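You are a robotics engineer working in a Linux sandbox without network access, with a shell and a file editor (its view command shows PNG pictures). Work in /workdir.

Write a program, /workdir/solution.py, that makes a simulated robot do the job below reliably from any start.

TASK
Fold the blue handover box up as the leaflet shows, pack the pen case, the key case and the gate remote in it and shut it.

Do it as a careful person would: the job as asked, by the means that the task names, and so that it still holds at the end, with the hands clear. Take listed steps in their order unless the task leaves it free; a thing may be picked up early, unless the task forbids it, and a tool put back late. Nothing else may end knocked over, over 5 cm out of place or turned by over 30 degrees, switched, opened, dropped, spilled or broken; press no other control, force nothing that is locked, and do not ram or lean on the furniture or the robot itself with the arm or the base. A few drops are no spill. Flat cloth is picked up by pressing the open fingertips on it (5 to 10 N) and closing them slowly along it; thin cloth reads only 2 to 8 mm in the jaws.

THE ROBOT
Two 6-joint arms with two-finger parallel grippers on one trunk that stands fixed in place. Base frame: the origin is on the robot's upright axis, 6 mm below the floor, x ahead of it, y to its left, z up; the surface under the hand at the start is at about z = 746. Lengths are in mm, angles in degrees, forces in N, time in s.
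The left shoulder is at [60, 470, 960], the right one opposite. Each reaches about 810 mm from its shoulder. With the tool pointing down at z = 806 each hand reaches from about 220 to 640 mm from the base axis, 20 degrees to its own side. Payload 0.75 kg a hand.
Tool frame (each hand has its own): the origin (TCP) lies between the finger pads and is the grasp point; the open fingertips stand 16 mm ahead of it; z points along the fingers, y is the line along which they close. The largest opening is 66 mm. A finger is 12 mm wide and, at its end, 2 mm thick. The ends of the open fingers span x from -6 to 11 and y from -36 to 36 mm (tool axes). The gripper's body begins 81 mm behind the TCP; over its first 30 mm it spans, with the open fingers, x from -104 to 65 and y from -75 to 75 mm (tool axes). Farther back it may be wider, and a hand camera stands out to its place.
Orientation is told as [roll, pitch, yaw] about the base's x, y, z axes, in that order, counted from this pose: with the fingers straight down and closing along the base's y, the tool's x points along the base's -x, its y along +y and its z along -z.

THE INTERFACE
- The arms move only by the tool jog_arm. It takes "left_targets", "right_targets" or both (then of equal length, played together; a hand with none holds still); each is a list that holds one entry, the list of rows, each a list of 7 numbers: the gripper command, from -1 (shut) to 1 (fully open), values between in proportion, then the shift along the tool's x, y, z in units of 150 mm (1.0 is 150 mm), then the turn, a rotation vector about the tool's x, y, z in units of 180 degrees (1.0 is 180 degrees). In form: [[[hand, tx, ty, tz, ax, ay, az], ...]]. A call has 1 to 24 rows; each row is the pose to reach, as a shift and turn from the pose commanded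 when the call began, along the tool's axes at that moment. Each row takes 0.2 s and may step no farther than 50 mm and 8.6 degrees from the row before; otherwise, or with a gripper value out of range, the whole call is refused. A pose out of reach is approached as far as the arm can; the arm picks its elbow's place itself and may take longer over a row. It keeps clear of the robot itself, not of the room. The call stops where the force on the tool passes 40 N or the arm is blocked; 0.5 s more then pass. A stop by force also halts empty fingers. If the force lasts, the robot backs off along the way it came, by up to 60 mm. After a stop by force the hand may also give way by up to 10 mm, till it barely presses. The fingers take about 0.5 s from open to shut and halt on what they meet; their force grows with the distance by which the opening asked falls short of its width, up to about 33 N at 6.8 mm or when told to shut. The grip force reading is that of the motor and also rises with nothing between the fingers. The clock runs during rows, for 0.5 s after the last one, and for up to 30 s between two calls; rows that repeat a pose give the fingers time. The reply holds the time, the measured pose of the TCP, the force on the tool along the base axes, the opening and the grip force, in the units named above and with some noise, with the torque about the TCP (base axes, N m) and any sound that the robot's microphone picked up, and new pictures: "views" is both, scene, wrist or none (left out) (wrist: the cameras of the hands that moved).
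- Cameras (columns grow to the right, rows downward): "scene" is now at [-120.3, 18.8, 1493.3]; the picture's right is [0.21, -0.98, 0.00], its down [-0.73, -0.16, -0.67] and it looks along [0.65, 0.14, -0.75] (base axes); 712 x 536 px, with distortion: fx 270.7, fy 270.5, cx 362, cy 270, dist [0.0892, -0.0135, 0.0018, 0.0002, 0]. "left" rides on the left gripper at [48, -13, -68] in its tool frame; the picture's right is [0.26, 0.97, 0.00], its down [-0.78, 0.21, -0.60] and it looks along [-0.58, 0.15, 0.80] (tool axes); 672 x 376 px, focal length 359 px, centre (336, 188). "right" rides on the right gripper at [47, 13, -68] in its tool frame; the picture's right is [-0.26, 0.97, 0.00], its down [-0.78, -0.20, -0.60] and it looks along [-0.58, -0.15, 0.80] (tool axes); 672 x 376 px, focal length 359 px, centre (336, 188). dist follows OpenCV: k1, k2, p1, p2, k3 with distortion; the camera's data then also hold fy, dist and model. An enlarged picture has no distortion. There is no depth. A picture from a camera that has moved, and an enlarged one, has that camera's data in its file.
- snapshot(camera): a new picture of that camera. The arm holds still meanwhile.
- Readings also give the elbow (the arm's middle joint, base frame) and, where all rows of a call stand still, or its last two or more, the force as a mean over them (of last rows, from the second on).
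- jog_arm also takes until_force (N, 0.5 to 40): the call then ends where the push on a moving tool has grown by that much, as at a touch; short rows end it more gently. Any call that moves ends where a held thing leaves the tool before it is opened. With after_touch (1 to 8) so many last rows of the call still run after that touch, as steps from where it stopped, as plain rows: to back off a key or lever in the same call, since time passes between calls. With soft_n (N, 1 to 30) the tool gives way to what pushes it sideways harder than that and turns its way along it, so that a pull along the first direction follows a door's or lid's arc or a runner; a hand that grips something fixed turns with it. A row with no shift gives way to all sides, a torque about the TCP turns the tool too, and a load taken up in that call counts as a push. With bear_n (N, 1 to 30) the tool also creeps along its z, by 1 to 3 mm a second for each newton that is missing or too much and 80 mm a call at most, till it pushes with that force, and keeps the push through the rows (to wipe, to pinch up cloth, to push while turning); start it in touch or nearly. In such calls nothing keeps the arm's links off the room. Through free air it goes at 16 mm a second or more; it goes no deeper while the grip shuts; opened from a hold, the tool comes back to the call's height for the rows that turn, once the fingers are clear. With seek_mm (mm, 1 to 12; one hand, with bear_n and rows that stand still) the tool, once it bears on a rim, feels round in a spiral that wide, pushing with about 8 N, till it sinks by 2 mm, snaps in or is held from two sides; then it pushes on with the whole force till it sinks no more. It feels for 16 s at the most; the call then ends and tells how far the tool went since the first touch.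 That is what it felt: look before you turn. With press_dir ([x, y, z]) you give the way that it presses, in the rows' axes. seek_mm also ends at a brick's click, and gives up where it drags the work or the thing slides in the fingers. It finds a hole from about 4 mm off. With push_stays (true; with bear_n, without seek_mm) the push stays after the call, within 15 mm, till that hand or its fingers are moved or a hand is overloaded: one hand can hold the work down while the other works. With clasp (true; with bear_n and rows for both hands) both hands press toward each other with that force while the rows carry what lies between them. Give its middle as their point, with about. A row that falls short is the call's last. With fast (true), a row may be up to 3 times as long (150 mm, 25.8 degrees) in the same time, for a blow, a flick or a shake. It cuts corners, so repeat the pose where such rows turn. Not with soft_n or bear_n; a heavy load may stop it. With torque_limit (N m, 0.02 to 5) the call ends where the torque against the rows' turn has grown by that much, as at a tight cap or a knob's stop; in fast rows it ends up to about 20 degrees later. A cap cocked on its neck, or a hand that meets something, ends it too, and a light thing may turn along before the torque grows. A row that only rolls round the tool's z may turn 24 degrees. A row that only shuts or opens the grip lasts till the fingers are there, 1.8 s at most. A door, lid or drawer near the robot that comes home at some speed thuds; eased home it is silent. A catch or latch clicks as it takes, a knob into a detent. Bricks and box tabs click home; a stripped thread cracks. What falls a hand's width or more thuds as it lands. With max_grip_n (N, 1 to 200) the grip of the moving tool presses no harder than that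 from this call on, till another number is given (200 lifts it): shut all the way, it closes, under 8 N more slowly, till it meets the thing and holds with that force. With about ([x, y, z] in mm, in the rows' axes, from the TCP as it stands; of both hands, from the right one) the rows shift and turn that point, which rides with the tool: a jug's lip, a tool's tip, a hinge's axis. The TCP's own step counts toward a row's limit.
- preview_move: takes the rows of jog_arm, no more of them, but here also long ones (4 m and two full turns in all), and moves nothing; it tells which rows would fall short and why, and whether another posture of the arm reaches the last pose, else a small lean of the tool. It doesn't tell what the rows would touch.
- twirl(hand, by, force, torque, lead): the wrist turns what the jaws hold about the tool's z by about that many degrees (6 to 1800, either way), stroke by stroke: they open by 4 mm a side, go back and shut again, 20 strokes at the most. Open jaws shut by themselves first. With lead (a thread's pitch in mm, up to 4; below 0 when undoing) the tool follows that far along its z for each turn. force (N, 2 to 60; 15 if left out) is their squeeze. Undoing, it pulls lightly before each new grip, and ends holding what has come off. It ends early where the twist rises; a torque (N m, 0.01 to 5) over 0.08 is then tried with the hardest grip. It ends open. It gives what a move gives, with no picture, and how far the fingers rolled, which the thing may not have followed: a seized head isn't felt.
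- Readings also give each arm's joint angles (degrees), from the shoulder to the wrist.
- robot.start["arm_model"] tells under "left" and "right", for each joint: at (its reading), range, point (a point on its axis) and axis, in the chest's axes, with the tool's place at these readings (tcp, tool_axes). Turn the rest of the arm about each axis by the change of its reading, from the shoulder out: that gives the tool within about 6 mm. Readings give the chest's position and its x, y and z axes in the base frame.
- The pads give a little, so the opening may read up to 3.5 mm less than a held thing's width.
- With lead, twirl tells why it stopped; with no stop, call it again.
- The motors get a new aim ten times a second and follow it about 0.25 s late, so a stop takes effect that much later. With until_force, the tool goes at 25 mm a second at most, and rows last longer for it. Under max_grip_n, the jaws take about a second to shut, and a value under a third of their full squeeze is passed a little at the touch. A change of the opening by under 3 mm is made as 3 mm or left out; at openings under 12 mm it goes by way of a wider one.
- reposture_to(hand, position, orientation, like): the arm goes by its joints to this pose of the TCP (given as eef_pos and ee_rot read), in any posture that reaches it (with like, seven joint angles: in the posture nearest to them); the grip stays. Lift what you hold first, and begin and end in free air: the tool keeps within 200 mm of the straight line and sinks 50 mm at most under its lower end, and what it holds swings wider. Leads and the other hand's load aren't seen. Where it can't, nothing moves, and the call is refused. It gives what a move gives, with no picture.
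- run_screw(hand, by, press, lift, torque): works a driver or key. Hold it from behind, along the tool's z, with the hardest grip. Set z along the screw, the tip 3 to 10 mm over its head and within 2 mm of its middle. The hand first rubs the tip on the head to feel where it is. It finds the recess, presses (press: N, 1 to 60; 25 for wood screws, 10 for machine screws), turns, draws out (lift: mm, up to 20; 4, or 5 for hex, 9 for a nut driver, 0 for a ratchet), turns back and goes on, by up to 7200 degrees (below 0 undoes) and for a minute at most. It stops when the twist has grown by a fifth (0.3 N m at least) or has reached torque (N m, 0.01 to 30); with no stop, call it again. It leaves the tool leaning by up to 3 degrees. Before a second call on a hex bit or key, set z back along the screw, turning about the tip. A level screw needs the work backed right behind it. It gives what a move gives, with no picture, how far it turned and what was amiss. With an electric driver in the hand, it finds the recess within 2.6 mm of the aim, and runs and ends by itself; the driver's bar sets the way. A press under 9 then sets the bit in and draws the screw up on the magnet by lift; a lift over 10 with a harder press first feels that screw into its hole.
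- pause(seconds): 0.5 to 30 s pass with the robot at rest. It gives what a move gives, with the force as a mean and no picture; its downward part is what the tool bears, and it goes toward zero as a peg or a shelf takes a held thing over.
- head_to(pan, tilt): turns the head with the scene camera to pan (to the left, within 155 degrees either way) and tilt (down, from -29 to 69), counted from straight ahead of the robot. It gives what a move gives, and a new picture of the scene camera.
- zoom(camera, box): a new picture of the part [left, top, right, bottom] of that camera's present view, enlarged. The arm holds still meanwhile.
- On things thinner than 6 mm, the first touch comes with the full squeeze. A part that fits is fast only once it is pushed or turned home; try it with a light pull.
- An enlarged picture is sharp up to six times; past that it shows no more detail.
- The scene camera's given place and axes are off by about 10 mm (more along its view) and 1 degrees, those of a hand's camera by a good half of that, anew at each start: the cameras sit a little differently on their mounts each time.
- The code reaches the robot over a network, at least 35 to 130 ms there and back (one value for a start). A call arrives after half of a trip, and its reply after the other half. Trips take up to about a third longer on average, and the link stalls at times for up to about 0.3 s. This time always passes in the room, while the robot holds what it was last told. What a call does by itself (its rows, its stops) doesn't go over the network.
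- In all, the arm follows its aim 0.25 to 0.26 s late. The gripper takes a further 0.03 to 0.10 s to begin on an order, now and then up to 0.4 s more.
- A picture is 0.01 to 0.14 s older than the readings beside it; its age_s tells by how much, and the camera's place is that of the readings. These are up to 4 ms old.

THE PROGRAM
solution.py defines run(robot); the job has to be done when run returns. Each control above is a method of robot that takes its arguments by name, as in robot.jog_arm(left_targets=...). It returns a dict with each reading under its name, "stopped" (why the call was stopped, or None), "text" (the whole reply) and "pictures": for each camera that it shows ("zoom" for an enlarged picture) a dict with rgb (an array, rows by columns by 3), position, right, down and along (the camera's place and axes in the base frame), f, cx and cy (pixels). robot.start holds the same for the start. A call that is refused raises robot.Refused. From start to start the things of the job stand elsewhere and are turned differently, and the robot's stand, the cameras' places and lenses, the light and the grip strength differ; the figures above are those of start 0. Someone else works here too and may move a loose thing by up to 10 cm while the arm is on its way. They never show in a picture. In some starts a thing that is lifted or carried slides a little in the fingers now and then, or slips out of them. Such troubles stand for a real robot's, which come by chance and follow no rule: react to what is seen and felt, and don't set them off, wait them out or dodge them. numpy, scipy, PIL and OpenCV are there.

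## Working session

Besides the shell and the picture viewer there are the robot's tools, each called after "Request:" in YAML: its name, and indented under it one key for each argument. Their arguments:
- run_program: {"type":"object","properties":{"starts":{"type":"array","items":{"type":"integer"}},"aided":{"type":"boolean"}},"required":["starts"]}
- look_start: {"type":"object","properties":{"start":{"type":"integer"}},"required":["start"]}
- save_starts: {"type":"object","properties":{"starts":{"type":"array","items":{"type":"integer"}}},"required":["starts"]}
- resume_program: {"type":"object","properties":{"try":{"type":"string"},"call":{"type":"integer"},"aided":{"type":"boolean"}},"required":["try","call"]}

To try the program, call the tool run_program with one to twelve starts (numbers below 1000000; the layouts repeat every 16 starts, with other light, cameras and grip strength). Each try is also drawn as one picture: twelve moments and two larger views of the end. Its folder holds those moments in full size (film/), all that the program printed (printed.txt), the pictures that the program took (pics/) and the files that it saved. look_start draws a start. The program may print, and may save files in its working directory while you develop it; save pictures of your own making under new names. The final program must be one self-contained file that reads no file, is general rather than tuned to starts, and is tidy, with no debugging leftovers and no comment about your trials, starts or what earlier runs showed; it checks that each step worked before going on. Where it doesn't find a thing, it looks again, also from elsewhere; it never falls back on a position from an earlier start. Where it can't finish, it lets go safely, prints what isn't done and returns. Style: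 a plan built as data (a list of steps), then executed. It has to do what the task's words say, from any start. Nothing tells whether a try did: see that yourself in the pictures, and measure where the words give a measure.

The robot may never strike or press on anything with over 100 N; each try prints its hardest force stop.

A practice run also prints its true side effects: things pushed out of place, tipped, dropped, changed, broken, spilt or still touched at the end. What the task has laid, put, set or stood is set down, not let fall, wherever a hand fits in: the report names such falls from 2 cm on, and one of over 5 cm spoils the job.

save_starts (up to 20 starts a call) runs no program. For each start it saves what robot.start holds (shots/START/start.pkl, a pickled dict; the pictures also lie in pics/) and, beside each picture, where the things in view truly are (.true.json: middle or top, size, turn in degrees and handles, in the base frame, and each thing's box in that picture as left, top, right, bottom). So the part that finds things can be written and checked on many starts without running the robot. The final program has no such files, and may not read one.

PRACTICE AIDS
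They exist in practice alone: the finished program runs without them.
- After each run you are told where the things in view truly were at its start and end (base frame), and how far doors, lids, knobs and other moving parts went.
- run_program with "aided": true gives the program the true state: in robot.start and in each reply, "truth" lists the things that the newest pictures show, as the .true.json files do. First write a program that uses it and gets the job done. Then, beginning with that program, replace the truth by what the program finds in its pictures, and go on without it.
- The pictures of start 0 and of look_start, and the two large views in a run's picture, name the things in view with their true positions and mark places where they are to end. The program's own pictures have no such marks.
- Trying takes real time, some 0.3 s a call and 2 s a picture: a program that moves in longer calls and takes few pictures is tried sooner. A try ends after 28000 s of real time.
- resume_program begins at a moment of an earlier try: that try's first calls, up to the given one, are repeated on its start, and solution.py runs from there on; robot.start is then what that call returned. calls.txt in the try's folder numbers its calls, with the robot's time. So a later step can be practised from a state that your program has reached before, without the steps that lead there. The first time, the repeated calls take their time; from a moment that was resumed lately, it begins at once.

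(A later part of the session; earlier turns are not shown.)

View /workdir/pics/all_scene.png

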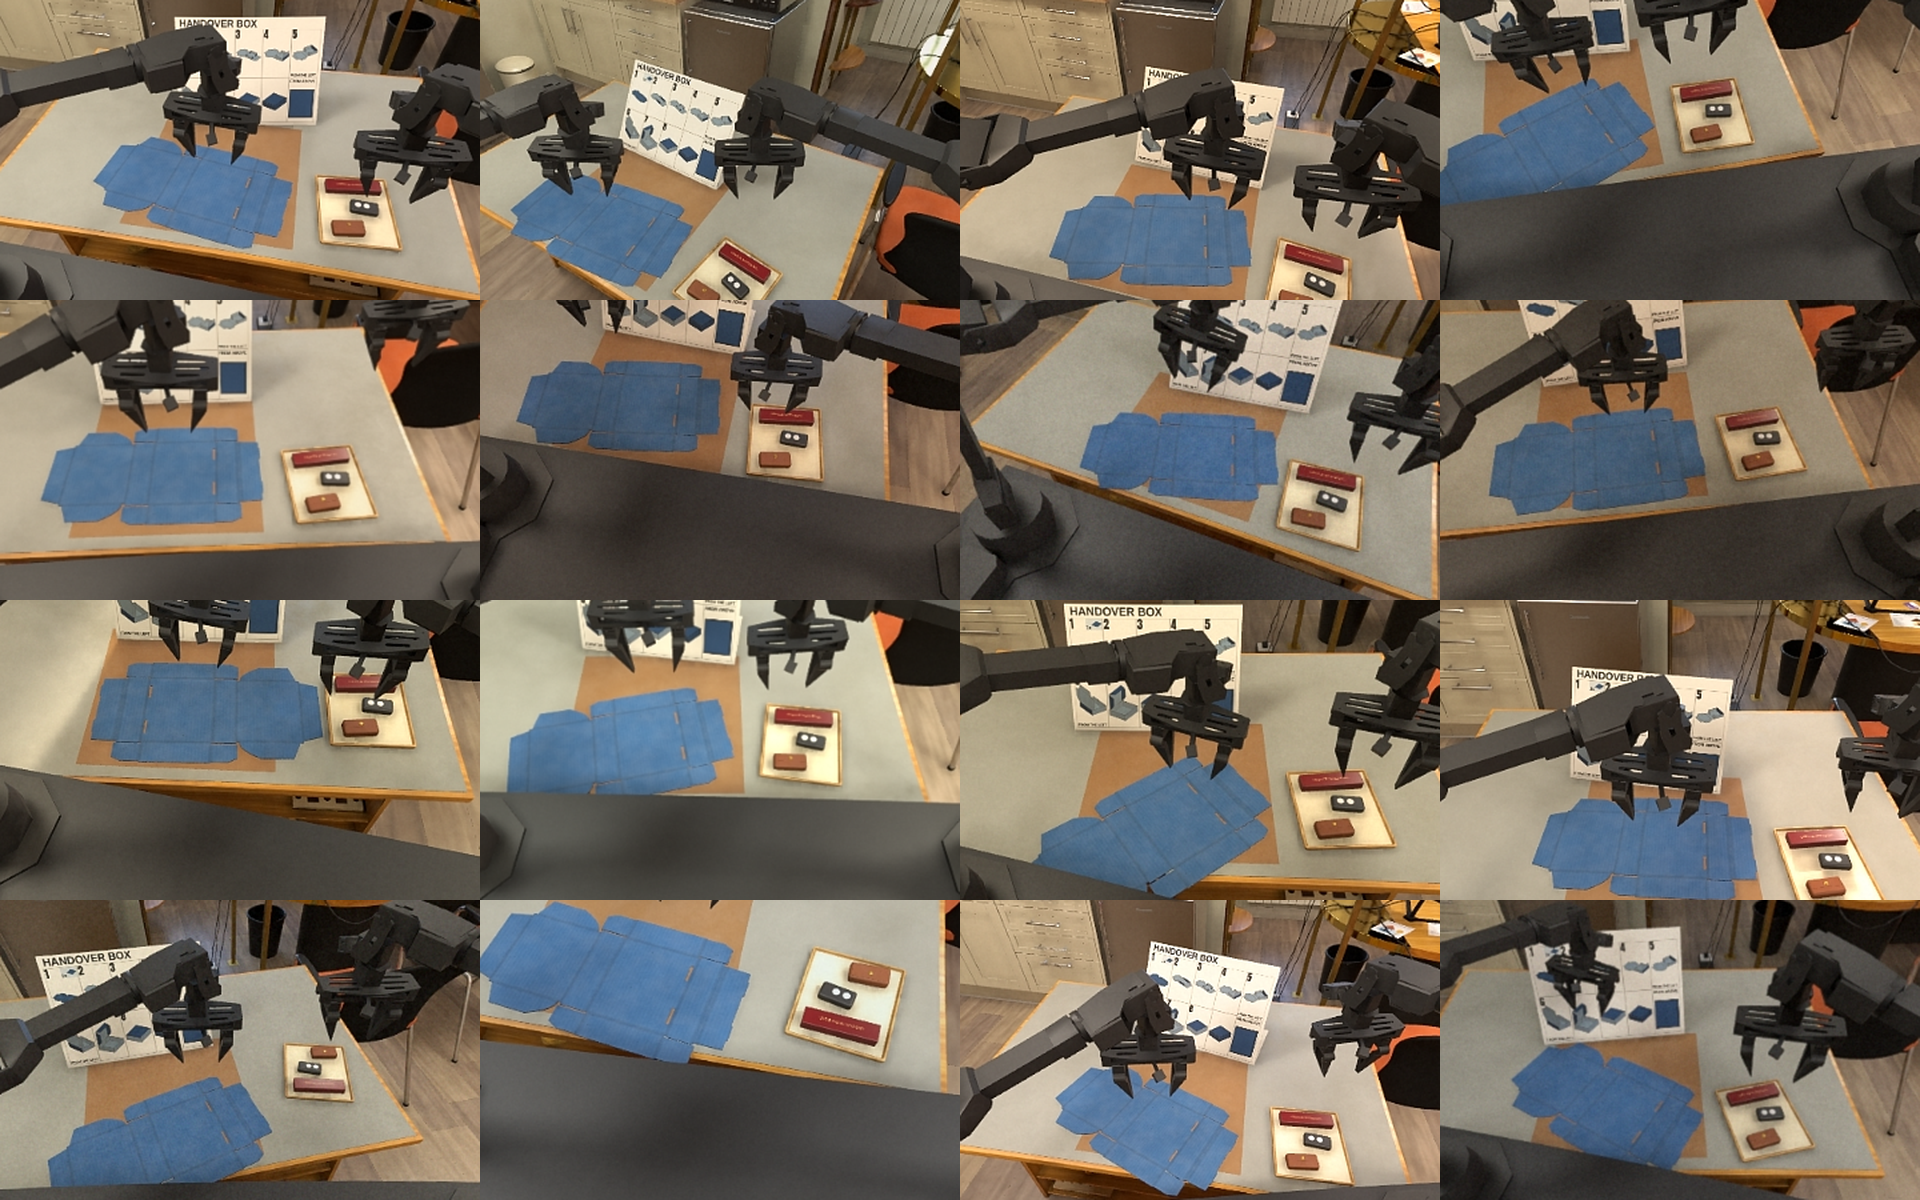

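Request:
run_program:
  starts: [0]
  aided: true

```text
start 0: the program ran to its end; ended at 3 s after 8 calls; force stops 0; side effects: none; picture: runs/002_start0/film.png
truly, at the start (base frame, mm): blue handover box middle [463.0, 194.0, 748.0], turned -6.0 degrees; pen case middle [538.0, -149.0, 761.0], turned -81.0 degrees; blue handover box inside top [464.0, 196.0, 749.0], turned -6.0 degrees; key case middle [408.0, -139.0, 761.0], turned -78.0 degrees; gate remote middle [477.0, -176.0, 760.0], turned -90.0 degrees; blue handover box left front ear middle [333.0, 103.0, 748.0], turned to -0.0 degrees (shut 90.0, open 0.0); blue handover box left side middle [344.0, 207.0, 748.0], turned to 0.0 degrees (shut 90.0, open 0.0); handover goods tray middle [475.0, -156.0, 751.0], turned -83.0 degrees; blue handover box front wall middle [452.0, 90.0, 748.0], turned to -0.0 degrees (shut 90.0, open 0.0); blue handover box wall top middle [449.0, 61.0, 748.0], turned to -0.0 degrees (shut 90.0, open 0.0); blue handover box left back ear middle [356.0, 311.0, 748.0], turned to 0.0 degrees (shut 90.0, open 0.0); blue handover box inner wall middle [446.0, 33.0, 748.0], turned to -0.0 degrees (shut 90.0, open 0.0); blue handover box back wall middle [475.0, 298.0, 748.0], turned to -0.0 degrees (shut 90.0, open 0.0); blue handover box right front ear middle [571.0, 77.0, 748.0], turned to -0.0 degrees (shut 90.0, open 0.0); blue handover box right side middle [582.0, 181.0, 748.0], turned to 0.0 degrees (shut 90.0, open 0.0); blue handover box left lid wing middle [377.0, 412.0, 748.0], turned to 0.0 degrees (shut 90.0, open 0.0)
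truly, at the end (base frame, mm): blue handover box middle [463.0, 194.0, 748.0], turned -6.0 degrees; pen case middle [538.0, -149.0, 761.0], turned -81.0 degrees; blue handover box inside top [464.0, 196.0, 749.0], turned -6.0 degrees; key case middle [408.0, -139.0, 761.0], turned -78.0 degrees; gate remote middle [477.0, -176.0, 760.0], turned -90.0 degrees; blue handover box left lid wing middle [377.0, 412.0, 748.0], turned to 0.0 degrees (shut 90.0, open 0.0); blue handover box left back ear middle [356.0, 311.0, 748.0], turned to 0.0 degrees (shut 90.0, open 0.0); blue handover box left side middle [344.0, 207.0, 748.0], turned to 0.0 degrees (shut 90.0, open 0.0); blue handover box lid middle [486.0, 397.0, 748.0], turned to 0.0 degrees (shut 90.0, open 0.0); blue handover box back wall middle [475.0, 298.0, 748.0], turned to -0.0 degrees (shut 90.0, open 0.0); blue handover box lid flap middle [496.0, 492.0, 748.0], turned to 0.0 degrees (shut 90.0, open 0.0); handover goods tray middle [475.0, -156.0, 751.0], turned -83.0 degrees; blue handover box left front ear middle [333.0, 103.0, 748.0], turned to -0.0 degrees (shut 90.0, open 0.0); blue handover box right lid wing middle [594.0, 389.0, 748.0], turned to 0.0 degrees (shut 90.0, open 0.0)
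truly, parts that move: blue handover box left front ear turns from 90 (shut) to 0 (open) degrees: -0 at the start, -0 to -0 on the way, -0 at the end; blue handover box left side turns from 90 (shut) to 0 (open) degrees: 0 at the start, 0 to 0 on the way, 0 at the end; blue handover box front wall turns from 90 (shut) to 0 (open) degrees: -0 at the start, -0 to -0 on the way, -0 at the end; blue handover box wall top turns from 90 (shut) to 0 (open) degrees: -0 at the start, -0 to -0 on the way, -0 at the end; blue handover box left back ear turns from 90 (shut) to 0 (open) degrees: 0 at the start, 0 to 0 on the way, 0 at the end; blue handover box inner wall turns from 90 (shut) to 0 (open) degrees: -0 at the start, -0 to -0 on the way, -0 at the end; blue handover box back wall turns from 90 (shut) to 0 (open) degrees: -0 at the start, -0 to -0 on the way, -0 at the end; blue handover box right front ear turns from 90 (shut) to 0 (open) degrees: -0 at the start, -0 to -0 on the way, -0 at the end
 [[341.0, 79.0, 748.0]], 'moves': 'turns', 'axis': [-0.99, 0.11, 0.0], 'pivot': [336.0, 132.0, 748.0], 'now': -0.0, 'shut_open': [90.0, 0.0]}
{'name': 'blue handover box right lid wing', 'centre': [594.0, 389.0, 748.0], 'handles': [[611.0, 399.0, 748.0]], 'moves': 'turns', 'axis': [-0.11, -0.99, 0.0], 'pivot': [575.0, 388.0, 748.0], 'now': 0.0, 'shut_open': [90.0, 0.0]}
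5.73 times; it has an f, cx and cy of its own {'position': array([-120.3,   18.8, 1493.3]), 'right': array([ 0.2118, -0.9773,  0.    ]), 'down': array([-0.7282, -0.1578, -0.667 ]), 'along': array([ 0.6519,  0.1413, -0.7451]), 'f': 1552.4, 'cx': 268.5, 'cy': 722.5, 'age_s': 0.097, 'rgb': (539, 712, 3)}
11.96 times; it has an f, cx and cy of its own {'position': array([-120.3,   18.8, 1493.3]), 'right': array([ 0.2118, -0.9773,  0.    ]), 'down': array([-0.7282, -0.1578, -0.667 ]), 'along': array([ 0.6519,  0.1413, -0.7451]), 'f': 3237.0, 'cx': 521.9, 'cy': 1382.1, 'age_s': 0.104, 'rgb': (539, 712, 3)}
11.43 times; it has an f, cx and cy of its own {'position': array([-120.3,   18.8, 1493.3]), 'right': array([ 0.2118, -0.9773,  0.    ]), 'down': array([-0.7282, -0.1578, -0.667 ]), 'along': array([ 0.6519,  0.1413, -0.7451]), 'f': 3095.4, 'cx': -146.3, 'cy': 1331.7, 'age_s': 0.09, 'rgb': (539, 712, 3)}
11.90 times; it has an f, cx and cy of its own {'position': array([-120.3,   18.8, 1493.3]), 'right': array([ 0.2118, -0.9773,  0.    ]), 'down': array([-0.7282, -0.1578, -0.667 ]), 'along': array([ 0.6519,  0.1413, -0.7451]), 'f': 3220.6, 'cx': 522.0, 'cy': 968.2, 'age_s': 0.11, 'rgb': (539, 712, 3)}
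11.41 times; it has an f, cx and cy of its own {'position': array([-120.3,   18.8, 1493.3]), 'right': array([ 0.2118, -0.9773,  0.    ]), 'down': array([-0.7282, -0.1578, -0.667 ]), 'along': array([ 0.6519,  0.1413, -0.7451]), 'f': 3087.9, 'cx': -147.7, 'cy': 938.6, 'age_s': 0.096, 'rgb': (539, 712, 3)}
4.36 times; it has an f, cx and cy of its own {'position': array([-120.3,   18.8, 1493.3]), 'right': array([ 0.2118, -0.9773,  0.    ]), 'down': array([-0.7282, -0.1578, -0.667 ]), 'along': array([ 0.6519,  0.1413, -0.7451]), 'f': 1180.5, 'cx': 460.1, 'cy': 204.6, 'age_s': 0.116, 'rgb': (539, 712, 3)}
6.00 times; it has an f, cx and cy of its own {'position': array([-120.3,   18.8, 1493.3]), 'right': array([ 0.2118, -0.9773,  0.    ]), 'down': array([-0.7282, -0.1578, -0.667 ]), 'along': array([ 0.6519,  0.1413, -0.7451]), 'f': 1625.5, 'cx': 278.4, 'cy': 180.2, 'age_s': 0.102, 'rgb': (539, 712, 3)}
```

```bash
cd /workdir; ls -R runs/002_start0; cat runs/002_start0/calls.txt; head -30 runs/002_start0/printed.txt
```

```text
runs/002_start0:
calls.txt
film
film.png
pics
printed.txt
solution.py

runs/002_start0/film:
00_0s.png
01_0s.png
02_0s.png
03_2s.png
04_2s.png
05_2s.png
06_2s.png
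07_2s.png
08_2s.png
09_3s.png
10_3s.png
11_3s.png

runs/002_start0/pics:
000_left.json
000_left.png
000_right.json
000_right.png
000_scene.json
000_scene.png
001_left.json
001_left.png
001_right.json
001_right.png
001_scene.json
001_scene.png
002_zoom.json
002_zoom.png
003_zoom.json
003_zoom.png
004_zoom.json
004_zoom.png
005_zoom.json
005_zoom.png
006_zoom.json
006_zoom.png
007_zoom.json
007_zoom.png
008_zoom.json
008_zoom.png
1 2.2 s jog_arm
2 2.3 s zoom
3 2.5 s zoom
4 2.6 s zoom
5 2.7 s zoom
6 2.8 s zoom
7 3.0 s zoom
8 3.1 s zoom
clock: 2.2
left_eef_pos: [262.2, 391.3, 1044.5]
left_ee_rot: [0.0, 0.2, -0.2]
left_contact_force: [3.1, -1.2, 1.5]
left_torque: [-0.08, -0.18, 0.01]
left_opening: 66.0
left_finger_force: 0.0
left_joint angles: [21.2, -26.8, 0.0, 118.8, 0.1, 88.3, 21.0]
left_elbow: [-17.0, 499.9, 1255.0]
right_eef_pos: [261.9, -383.9, 1015.8]
right_ee_rot: [-0.2, 0.2, 0.2]
right_contact_force: [3.1, 1.9, 1.2]
right_torque: [0.04, -0.17, 0.0]
right_opening: 66.0
right_finger_force: 0.1
right_joint angles: [23.1, -25.8, 0.0, 123.5, -0.1, 82.5, 22.8]
right_elbow: [-10.9, -499.9, 1255.9]
left joints allow a turn about the tool's z of: [190.0, -150.0]
right joints allow a turn about the tool's z of: [150.0, -190.0]
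chest position: [-0.0, -0.0, 960.0]
chest axes: [[1.0, 0.0, 0.0], [0.0, 1.0, 0.0], [0.0, 0.0, 1.0]]
head pan, tilt: [12.2, 48.2]
{'name': 'blue handover box', 'centre': [463.0, 194.0, 748.0], 'size': [188.0, 158.0, 3.0], 'yaw': -6.0, 'tilt': 0, 'foot_top_z': [746.0, 749.0]}
{'name': 'pen case', 'centre': [538.0, -149.0, 761.0], 'size': [135.0, 36.0, 20.0], 'yaw': -81.0, 'tilt': 0, 'foot_top_z': [751.0, 771.0]}
{'name': 'blue handover box inside', 'top': [464.0, 196.0, 749.0], 'size': [161.0, 121.0], 'yaw': -6.0}
{'name': 'key case', 'centre': [408.0, -139.0, 761.0], 'size': [74.0, 38.0, 20.0], 'yaw': -78.0, 'tilt': 0, 'foot_top_z': [751.0, 771.0]}
{'name': 'gate remote', 'centre': [477.0, -176.0, 760.0], 'size': [66.0, 36.0, 18.0], 'yaw': -90.0, 'tilt': 0, 'foot_top_z': [751.0, 769.0]}
{'name': 'blue handover box left lid wing', 'centre': [377.0, 412.0, 748.0], 'handles': [[363.0, 426.0, 748.0]], 'moves': 'turns', 'axis': [0.11, 0.99, 0.0], 'pivot': [397.0, 407.0, 748.0], 'now': 0.0, 'shut_open': [90.0, 0.0]}
{'name': 'blue handover box left back ear', 'centre': [356.0, 311.0, 748.0], 'handles': [[368.0, 332.0, 748.0]], 'moves': 'turns', 'axis': [0.99, -0.11, 0.0], 'pivot': [352.0, 282.0, 748.0], 'now': 0.0, 'shut_open': [90.0, 0.0]}
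{'name': 'blue handover box left side', 'centre': [344.0, 207.0, 748.0], 'moves': 'turns', 'axis': [0.11, 0.99, 0.0], 'pivot': [370.0, 204.0, 748.0], 'now': 0.0, 'shut_open': [90.0, 0.0]}
```

View /workdir/runs/002_start0/film.png

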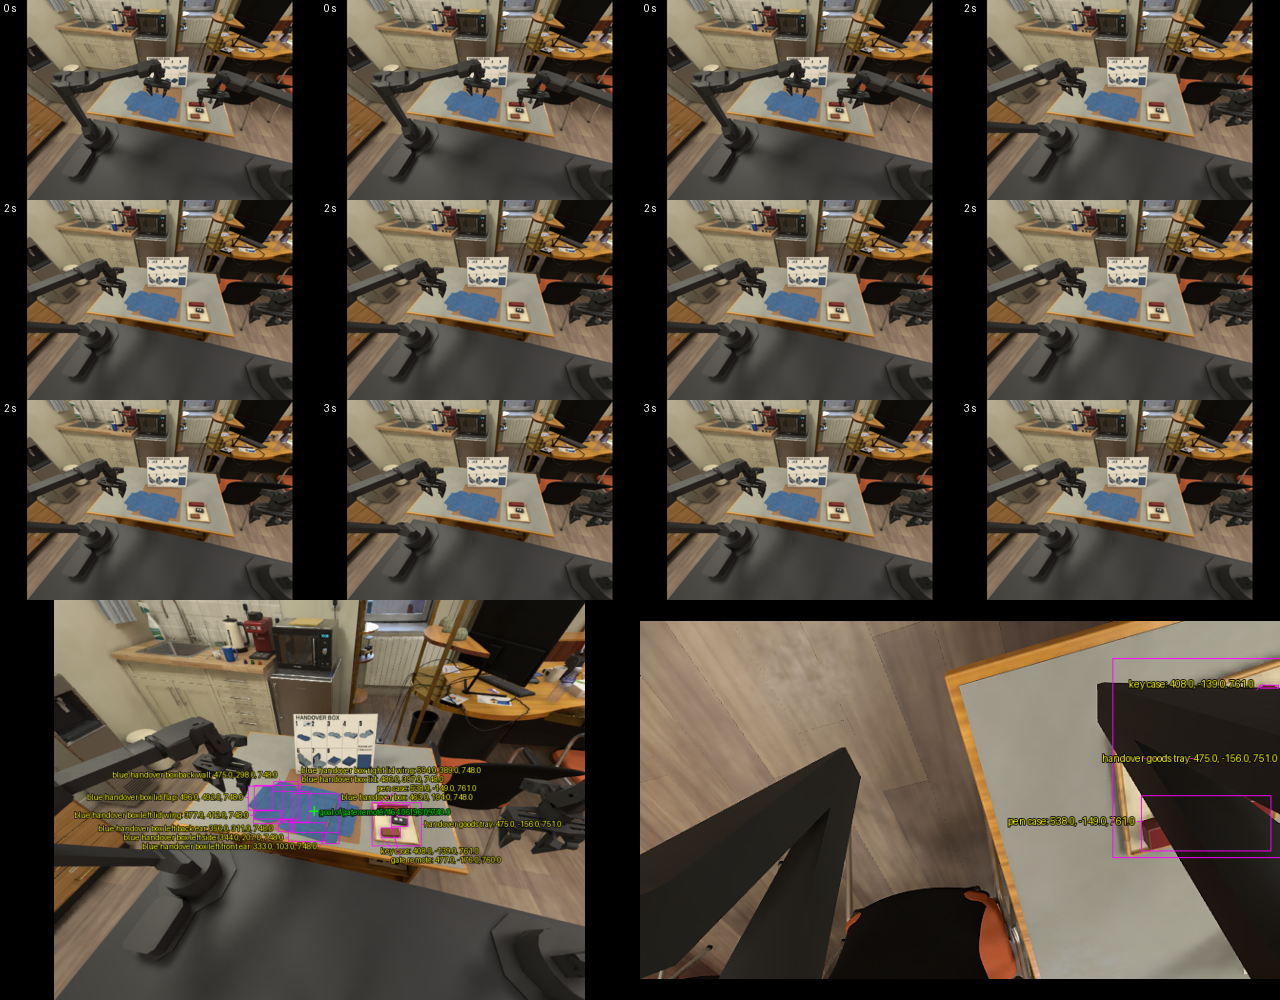

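```bash
cd /workdir; python3 -c "
from PIL import Image
W=Image.new('RGB',(1424,1078))
for i in range(4):
    W.paste(Image.open(f'runs/002_start0/pics/00{i+3}_zoom.png'),((i%2)*712,(i//2)*539))
W.save('pics/leaf.png')
Image.open('runs/002_start0/pics/007_zoom.png').resize((1424,1078),Image.LANCZOS).save('pics/blank.png')
"
```

```text
(no output)
```

View /workdir/pics/leaf.png

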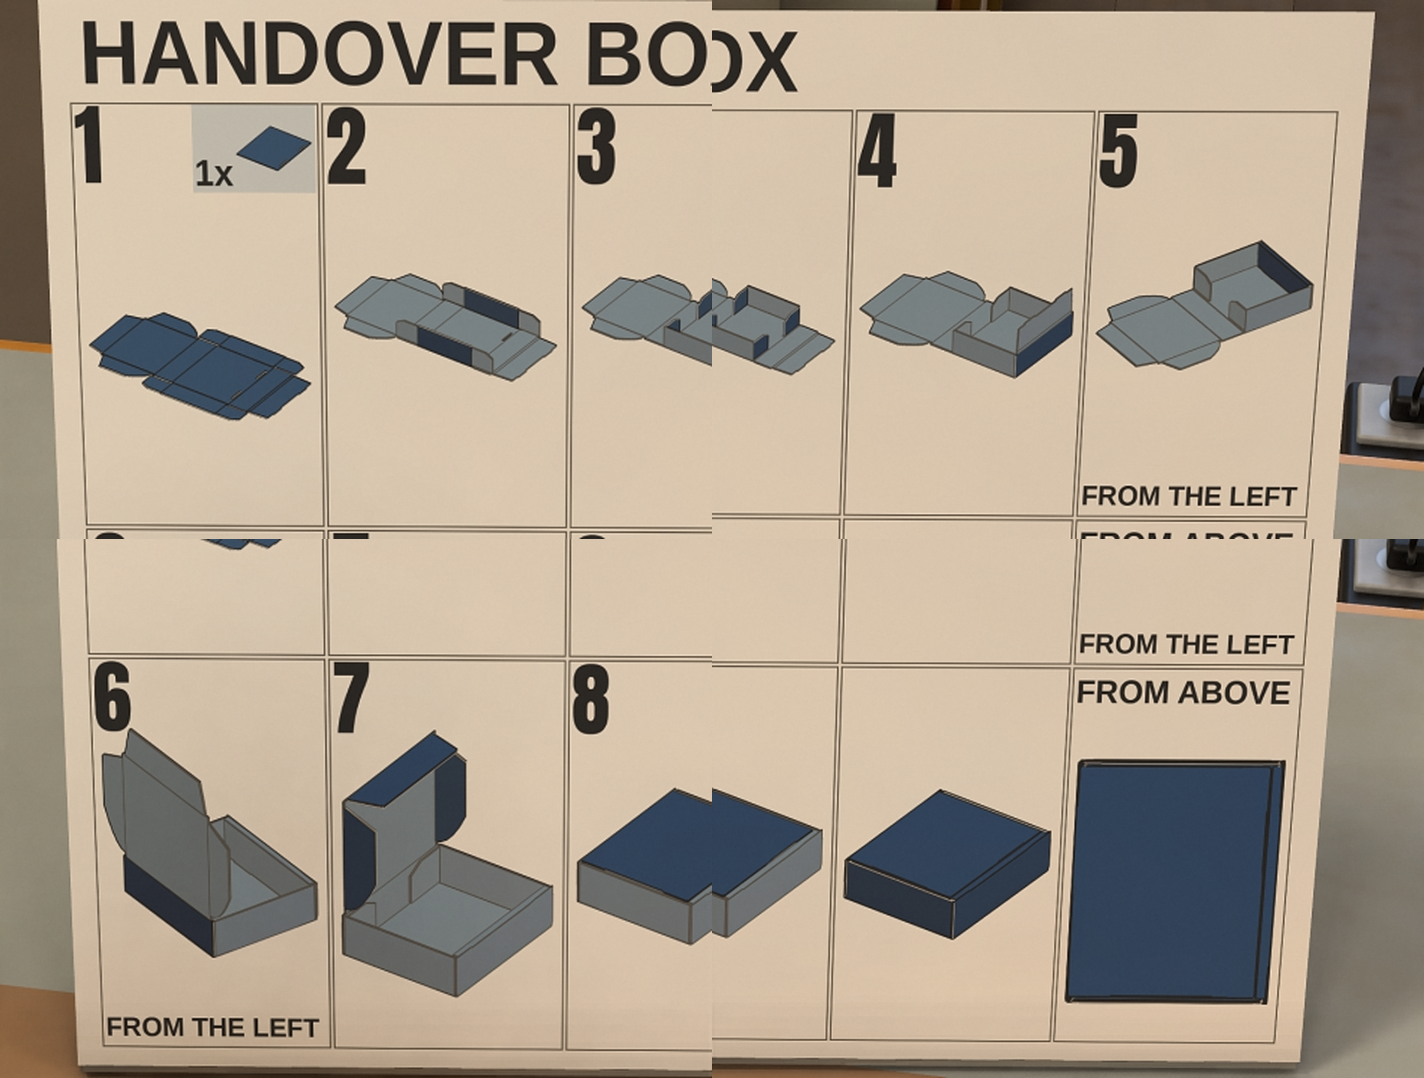

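View /workdir/pics/blank.png

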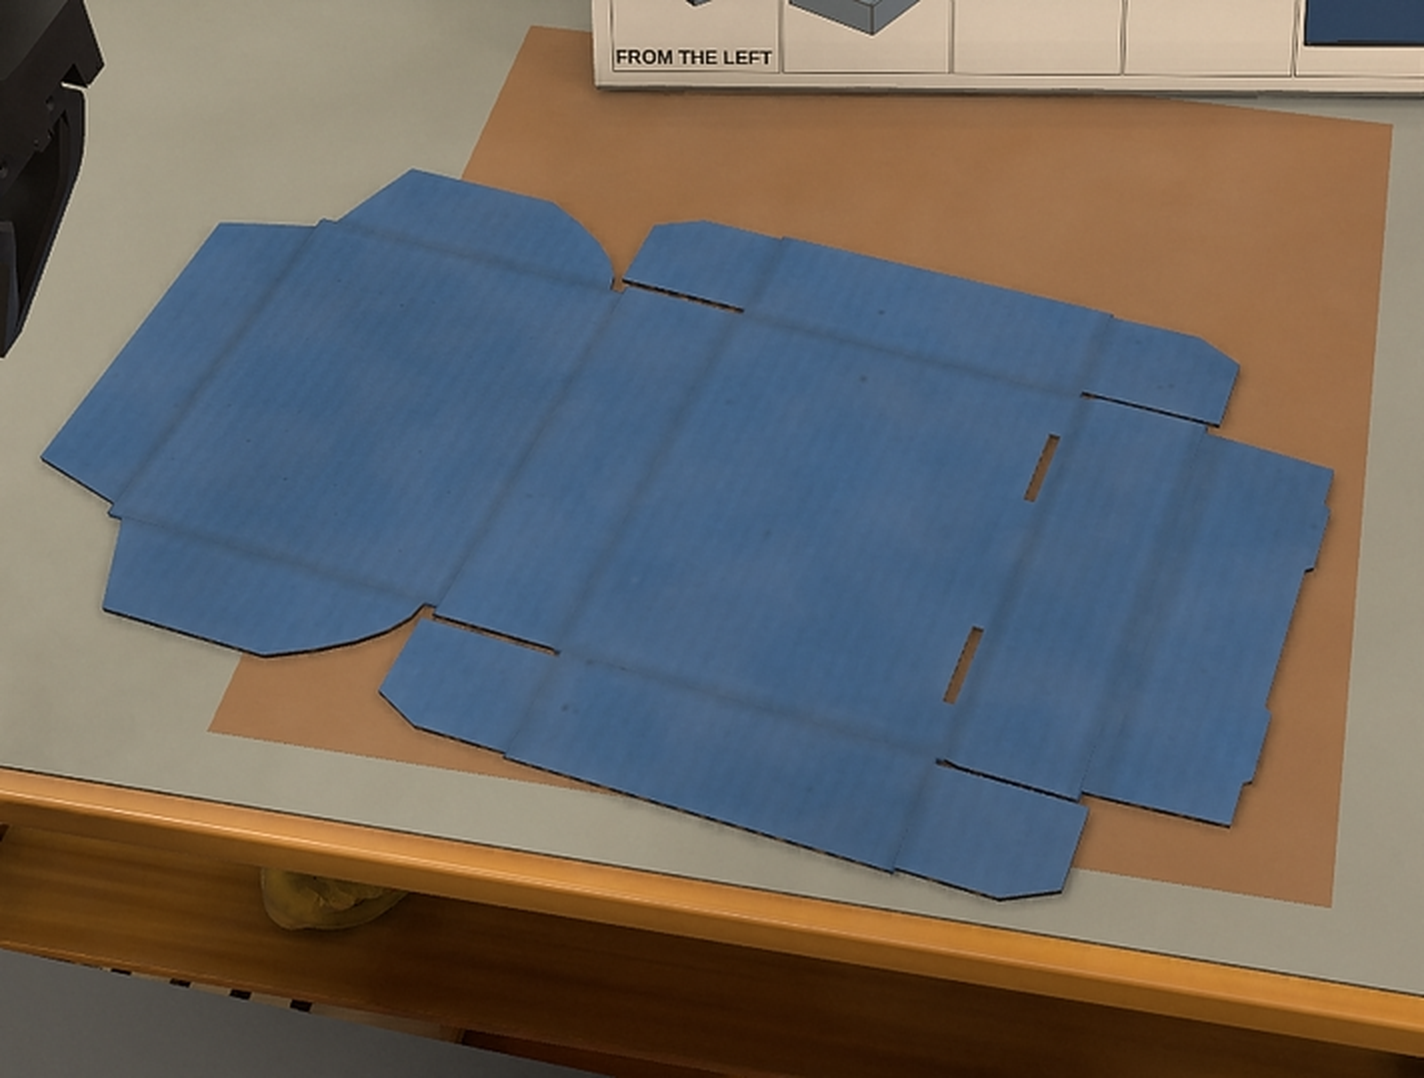

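```bash
cd /workdir; mkdir -p dev; cat > dev/rect.py <<'E'
import json,numpy as np,cv2
c=json.load(open('runs/002_start0/pics/007_zoom.json'))
im=cv2.imread('runs/002_start0/pics/007_zoom.png')
yaw=np.radians(-6.3);C=np.array([463.3,194,749.])
ex=np.array([np.cos(yaw),np.sin(yaw),0]);ey=np.array([-np.sin(yaw),np.cos(yaw),0])
S=3
ys=np.arange(-220,360,1/S);xs=np.arange(-190,190,1/S)
Y,X=np.meshgrid(ys,xs)
P=C+X[...,None]*ex+Y[...,None]*ey-np.array(c['position'])
z=P@c['along'];u=c['cx']+c['f']*(P@c['right'])/z;v=c['cy']+c['f']*(P@c['down'])/z
o=cv2.remap(im,u.astype('f'),v.astype('f'),cv2.INTER_CUBIC)
for y in range(-200,360,20):
    cv2.line(o,((y+220)*S,0),((y+220)*S,15),(0,0,0));cv2.putText(o,str(y),((y+220)*S-12,28),0,.4,(0,0,0))
    for x in range(-180,190,20): cv2.circle(o,((y+220)*S,(x+190)*S),1,(0,255,255),-1)
for x in range(-180,190,20): cv2.putText(o,str(x),(0,(x+190)*S+4),0,.4,(0,0,0))
cv2.imwrite('pics/rect.png',o)
E
python3 dev/rect.py; cat runs/002_start0/printed.txt | grep pivot; python3 - <<'E'
import json,numpy as np
for s in (0,1):
    d={}
    for c in ['scene','left','right']:
        for t in json.load(open(f'/workdir/shots/{s}/pics/000_{c}.true.json'))['things']: d[t['name']]=t
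    b=d['blue handover box'];v=np.array(d['blue handover box right side']['centre'])-d['blue handover box left side']['centre'];a=np.arctan2(v[1],v[0]);print(np.degrees(a))
    R=np.array([[np.cos(a),np.sin(a),0],[-np.sin(a),np.cos(a),0],[0,0,1]])
    for n,t in d.items():
        if 'pivot' in t: print(n,(R@(np.array(t['centre'])-b['centre'])).round(1),(R@(np.array(t['pivot'])-b['centre'])).round(1),[(R@(np.array(h)-b['centre'])).round(1) for h in t.get('handles',[])])
E
```

```text
{'name': 'blue handover box left lid wing', 'centre': [377.0, 412.0, 748.0], 'handles': [[363.0, 426.0, 748.0]], 'moves': 'turns', 'axis': [0.11, 0.99, 0.0], 'pivot': [397.0, 407.0, 748.0], 'now': 0.0, 'shut_open': [90.0, 0.0]}
{'name': 'blue handover box left back ear', 'centre': [356.0, 311.0, 748.0], 'handles': [[368.0, 332.0, 748.0]], 'moves': 'turns', 'axis': [0.99, -0.11, 0.0], 'pivot': [352.0, 282.0, 748.0], 'now': 0.0, 'shut_open': [90.0, 0.0]}
{'name': 'blue handover box left side', 'centre': [344.0, 207.0, 748.0], 'moves': 'turns', 'axis': [0.11, 0.99, 0.0], 'pivot': [370.0, 204.0, 748.0], 'now': 0.0, 'shut_open': [90.0, 0.0]}
{'name': 'blue handover box lid', 'centre': [486.0, 397.0, 748.0], 'moves': 'turns', 'axis': [0.99, -0.11, 0.0], 'pivot': [478.0, 324.0, 748.0], 'now': 0.0, 'shut_open': [90.0, 0.0]}
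{'name': 'blue handover box back wall', 'centre': [475.0, 298.0, 748.0], 'moves': 'turns', 'axis': [0.99, -0.11, 0.0], 'pivot': [472.0, 273.0, 748.0], 'now': -0.0, 'shut_open': [90.0, 0.0]}
{'name': 'blue handover box lid flap', 'centre': [496.0, 492.0, 748.0], 'handles': [[497.0, 505.0, 748.0]], 'moves': 'turns', 'axis': [0.99, -0.11, 0.0], 'pivot': [494.0, 471.0, 748.0], 'now': 0.0, 'shut_open': [90.0, 0.0]}
{'name': 'blue handover box left front ear', 'centre': [333.0, 103.0, 748.0], 'handles': [[341.0, 79.0, 748.0]], 'moves': 'turns', 'axis': [-0.99, 0.11, 0.0], 'pivot': [336.0, 132.0, 748.0], 'now': -0.0, 'shut_open': [90.0, 0.0]}
{'name': 'blue handover box right lid wing', 'centre': [594.0, 389.0, 748.0], 'handles': [[611.0, 399.0, 748.0]], 'moves': 'turns', 'axis': [-0.11, -0.99, 0.0], 'pivot': [575.0, 388.0, 748.0], 'now': 0.0, 'shut_open': [90.0, 0.0]}
-6.234480095541226
blue handover box left front ear [-119.3 -104.6    0. ] [-119.5  -75.4    0. ] [array([-108.8, -127.6,    0. ])]
blue handover box left side [-119.7   -0.     0. ] [-93.5  -0.2   0. ] []
blue handover box front wall [   0.4 -104.6    0. ] [  0.5 -78.4   0. ] []
blue handover box wall top [   0.5 -133.7    0. ] [ 1.000e-01 -1.298e+02  0.000e+00] []
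blue handover box left back ear [-119.1  104.7    0. ] [-119.9   75.4    0. ] [array([-109.4,  126.9,    0. ])]
blue handover box inner wall [   0.6 -161.9    0. ] [   0.9 -136.7    0. ] [array([   0.4, -179. ,    0. ])]
blue handover box back wall [  0.6 104.7   0. ] [ 0.4 79.5  0. ] []
blue handover box right front ear [ 120.1 -104.6    0. ] [120.9 -75.3   0. ] [array([ 115.5, -127.2,    0. ])]
blue handover box right side [119.7   0.    0. ] [94.5  0.3  0. ] []
blue handover box left lid wing [-109.2  207.4    0. ] [-88.7 204.6   0. ] [array([-124.6,  219.8,    0. ])]
-27.635875631864955
blue handover box left front ear [-119.2 -106.4    0. ] [-120.2  -76.5    0. ] [array([-108.5, -129.1,    0. ])]
blue handover box left side [-119.4   -0.4    0. ] [-94.4  -0.9   0. ] []
blue handover box front wall [   1.1 -105.5    0. ] [  1.  -79.6   0. ] []
blue handover box wall top [   0.3 -134.2    0. ] [   0.7 -130.6    0. ] []
blue handover box inner wall [   0.4 -162.4    0. ] [   0.8 -137.3    0. ] [array([   0.7, -180.2,    0. ])]
blue handover box left back ear [-119.6  103.3    0. ] [-120.4   74.7    0. ] [array([-109.7,  125.4,    0. ])]
blue handover box back wall [ -0.6 104.7   0. ] [-0.6 78.7  0. ] []
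blue handover box right front ear [ 120.5 -105.1    0. ] [120.8 -75.6   0. ] [array([ 115.6, -128. ,    0. ])]
blue handover box right side [119.9  -0.4   0. ] [93.9 -0.5  0. ] []
blue handover box left lid wing [-109.4  206.8    0. ] [-90.6 203.2   0. ] [array([-125.7,  218.6,    0. ])]
```

View /workdir/pics/rect.png

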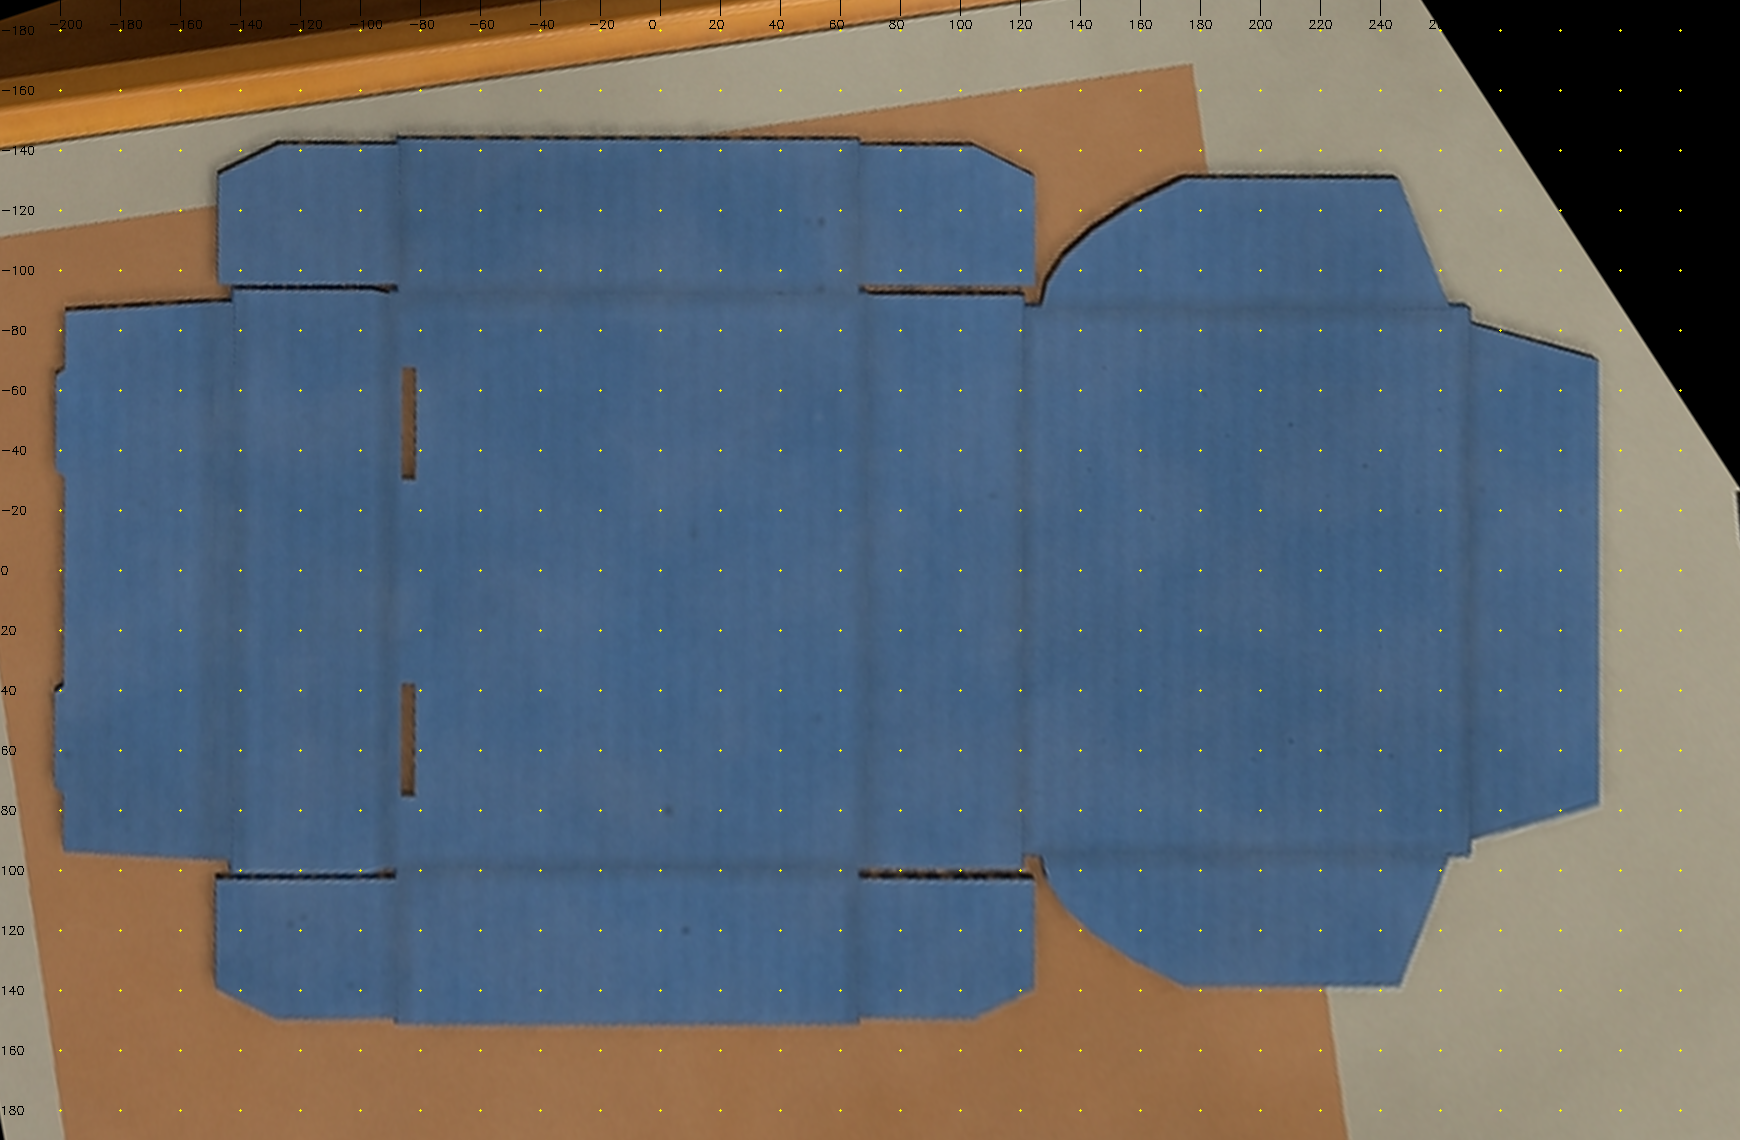

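```bash
cd /workdir; cat > dev/maps.py <<'E'
import json,numpy as np,cv2,pickle
tiles=[]
for s in range(16):
    st=pickle.load(open(f'shots/{s}/start.pkl','rb'));c=st['pictures']['scene']
    th={t['name']:t for t in json.load(open(f'shots/{s}/pics/000_scene.true.json'))['things']}
    z=th['blue handover box']['foot_top_z'][0]
    k=2.8
    ys=np.arange(700,-600,-k);xs=np.arange(900,0,-k)
    Y,X=np.meshgrid(ys,xs)
    P=np.stack([X,Y,0*X+z],-1)-c['position']
    d=P@c['along'];a=P@c['right']/d;b=P@c['down']/d;r2=a*a+b*b;k1,k2,p1,p2,_=c['dist'];g=1+k1*r2+k2*r2*r2
    u=c['cx']+c['f']*(a*g+2*p1*a*b+p2*(r2+2*a*a));v=c['cy']+c['fy']*(b*g+p1*(r2+2*b*b)+2*p2*a*b)
    o=cv2.remap(c['rgb'][...,::-1].copy(),u.astype('f'),v.astype('f'),cv2.INTER_CUBIC)
    for sy in (470,-470):
        for r in (600,740): cv2.circle(o,(int((700-sy)/k),int((900-60)/k)),int(r/k),(0,255,0) if sy>0 else (0,0,255),1)
    cv2.putText(o,str(s),(5,20),0,.7,(0,255,255),2)
    tiles.append(o)
    print(s,c['position'],st['head pan, tilt'],c['f'],st['left_eef_pos'],st['right_eef_pos'],st['pictures']['left']['f'],st['pictures']['right']['f'])
cv2.imwrite('pics/maps.png',np.vstack([np.hstack(tiles[i*4:i*4+4]) for i in range(4)]))
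E
python3 dev/maps.py
```

```text
0 [-120.3   18.8 1493.3] [12.2, 48.2] 270.7 [318.7, 153.3, 1041.3] [320.4, -147.0, 1012.5] 359.1 359.1
1 [-112.6   -5.7 1502.8] [-3.4, 42.3] 257.4 [365.7, 200.7, 1033.9] [333.3, -113.7, 1040.7] 359.1 359.1
2 [-116.8   22.5 1499.9] [14.0, 44.0] 251.2 [275.7, 85.1, 1075.1] [262.1, -119.7, 1068.4] 359.1 359.1
3 [-139.   -11.1 1471.7] [-9.2, 63.8] 260.2 [325.6, 136.5, 988.1] [273.2, -91.3, 1077.5] 359.1 359.1
4 [-124.    -4.5 1485.9] [-3.1, 53.1] 281.4 [279.8, 70.2, 1072.4] [428.2, -319.8, 1055.4] 359.1 359.1
5 [-139.2   11.6 1471.7] [9.7, 63.8] 260.2 [408.9, 334.0, 972.2] [286.0, -30.0, 944.5] 359.1 359.1
6 [-130.5   30.2 1485. ] [21.5, 53.8] 267.3 [354.5, 220.2, 1058.0] [335.6, -106.5, 1004.5] 359.1 359.1
7 [-129.4  -10.5 1480.5] [-7.7, 57.0] 265.0 [351.3, 2.5, 965.1] [340.0, -417.8, 979.7] 359.1 359.1
8 [-132.3   15.5 1478.6] [11.8, 58.4] 308.3 [375.4, 182.1, 982.0] [344.9, -69.3, 990.7] 359.1 359.1
9 [-133.1    3.6 1476.3] [2.8, 60.1] 282.6 [327.1, 132.0, 1034.8] [337.6, -98.6, 984.4] 359.1 359.1
10 [-120.8   23.2 1494.2] [15.1, 47.6] 327.9 [322.0, 144.4, 997.1] [335.8, -106.5, 1040.4] 359.1 359.1
11 [-113.3   15.1 1503.3] [9.2, 42.0] 298.8 [275.0, 89.6, 1066.7] [346.4, -232.9, 1065.7] 359.1 359.1
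12 [-1.2020e+02 -1.3000e+00  1.4907e+03] [-0.9, 49.9] 261.4 [348.1, 52.5, 1019.3] [353.1, -222.7, 1068.5] 359.1 359.1
13 [-138.2    9.7 1472.2] [8.0, 63.4] 349.1 [339.1, 96.0, 1012.2] [378.6, -243.5, 1066.6] 359.1 359.1
14 [-116.8   -9.5 1496.3] [-6.0, 46.3] 253.0 [287.3, 22.2, 1050.9] [329.4, -343.1, 1033.1] 359.1 359.1
15 [-121.7   19.3 1491.6] [12.8, 49.3] 264.1 [453.5, 318.3, 984.2] [279.8, -69.5, 1062.3] 359.1 359.1
```

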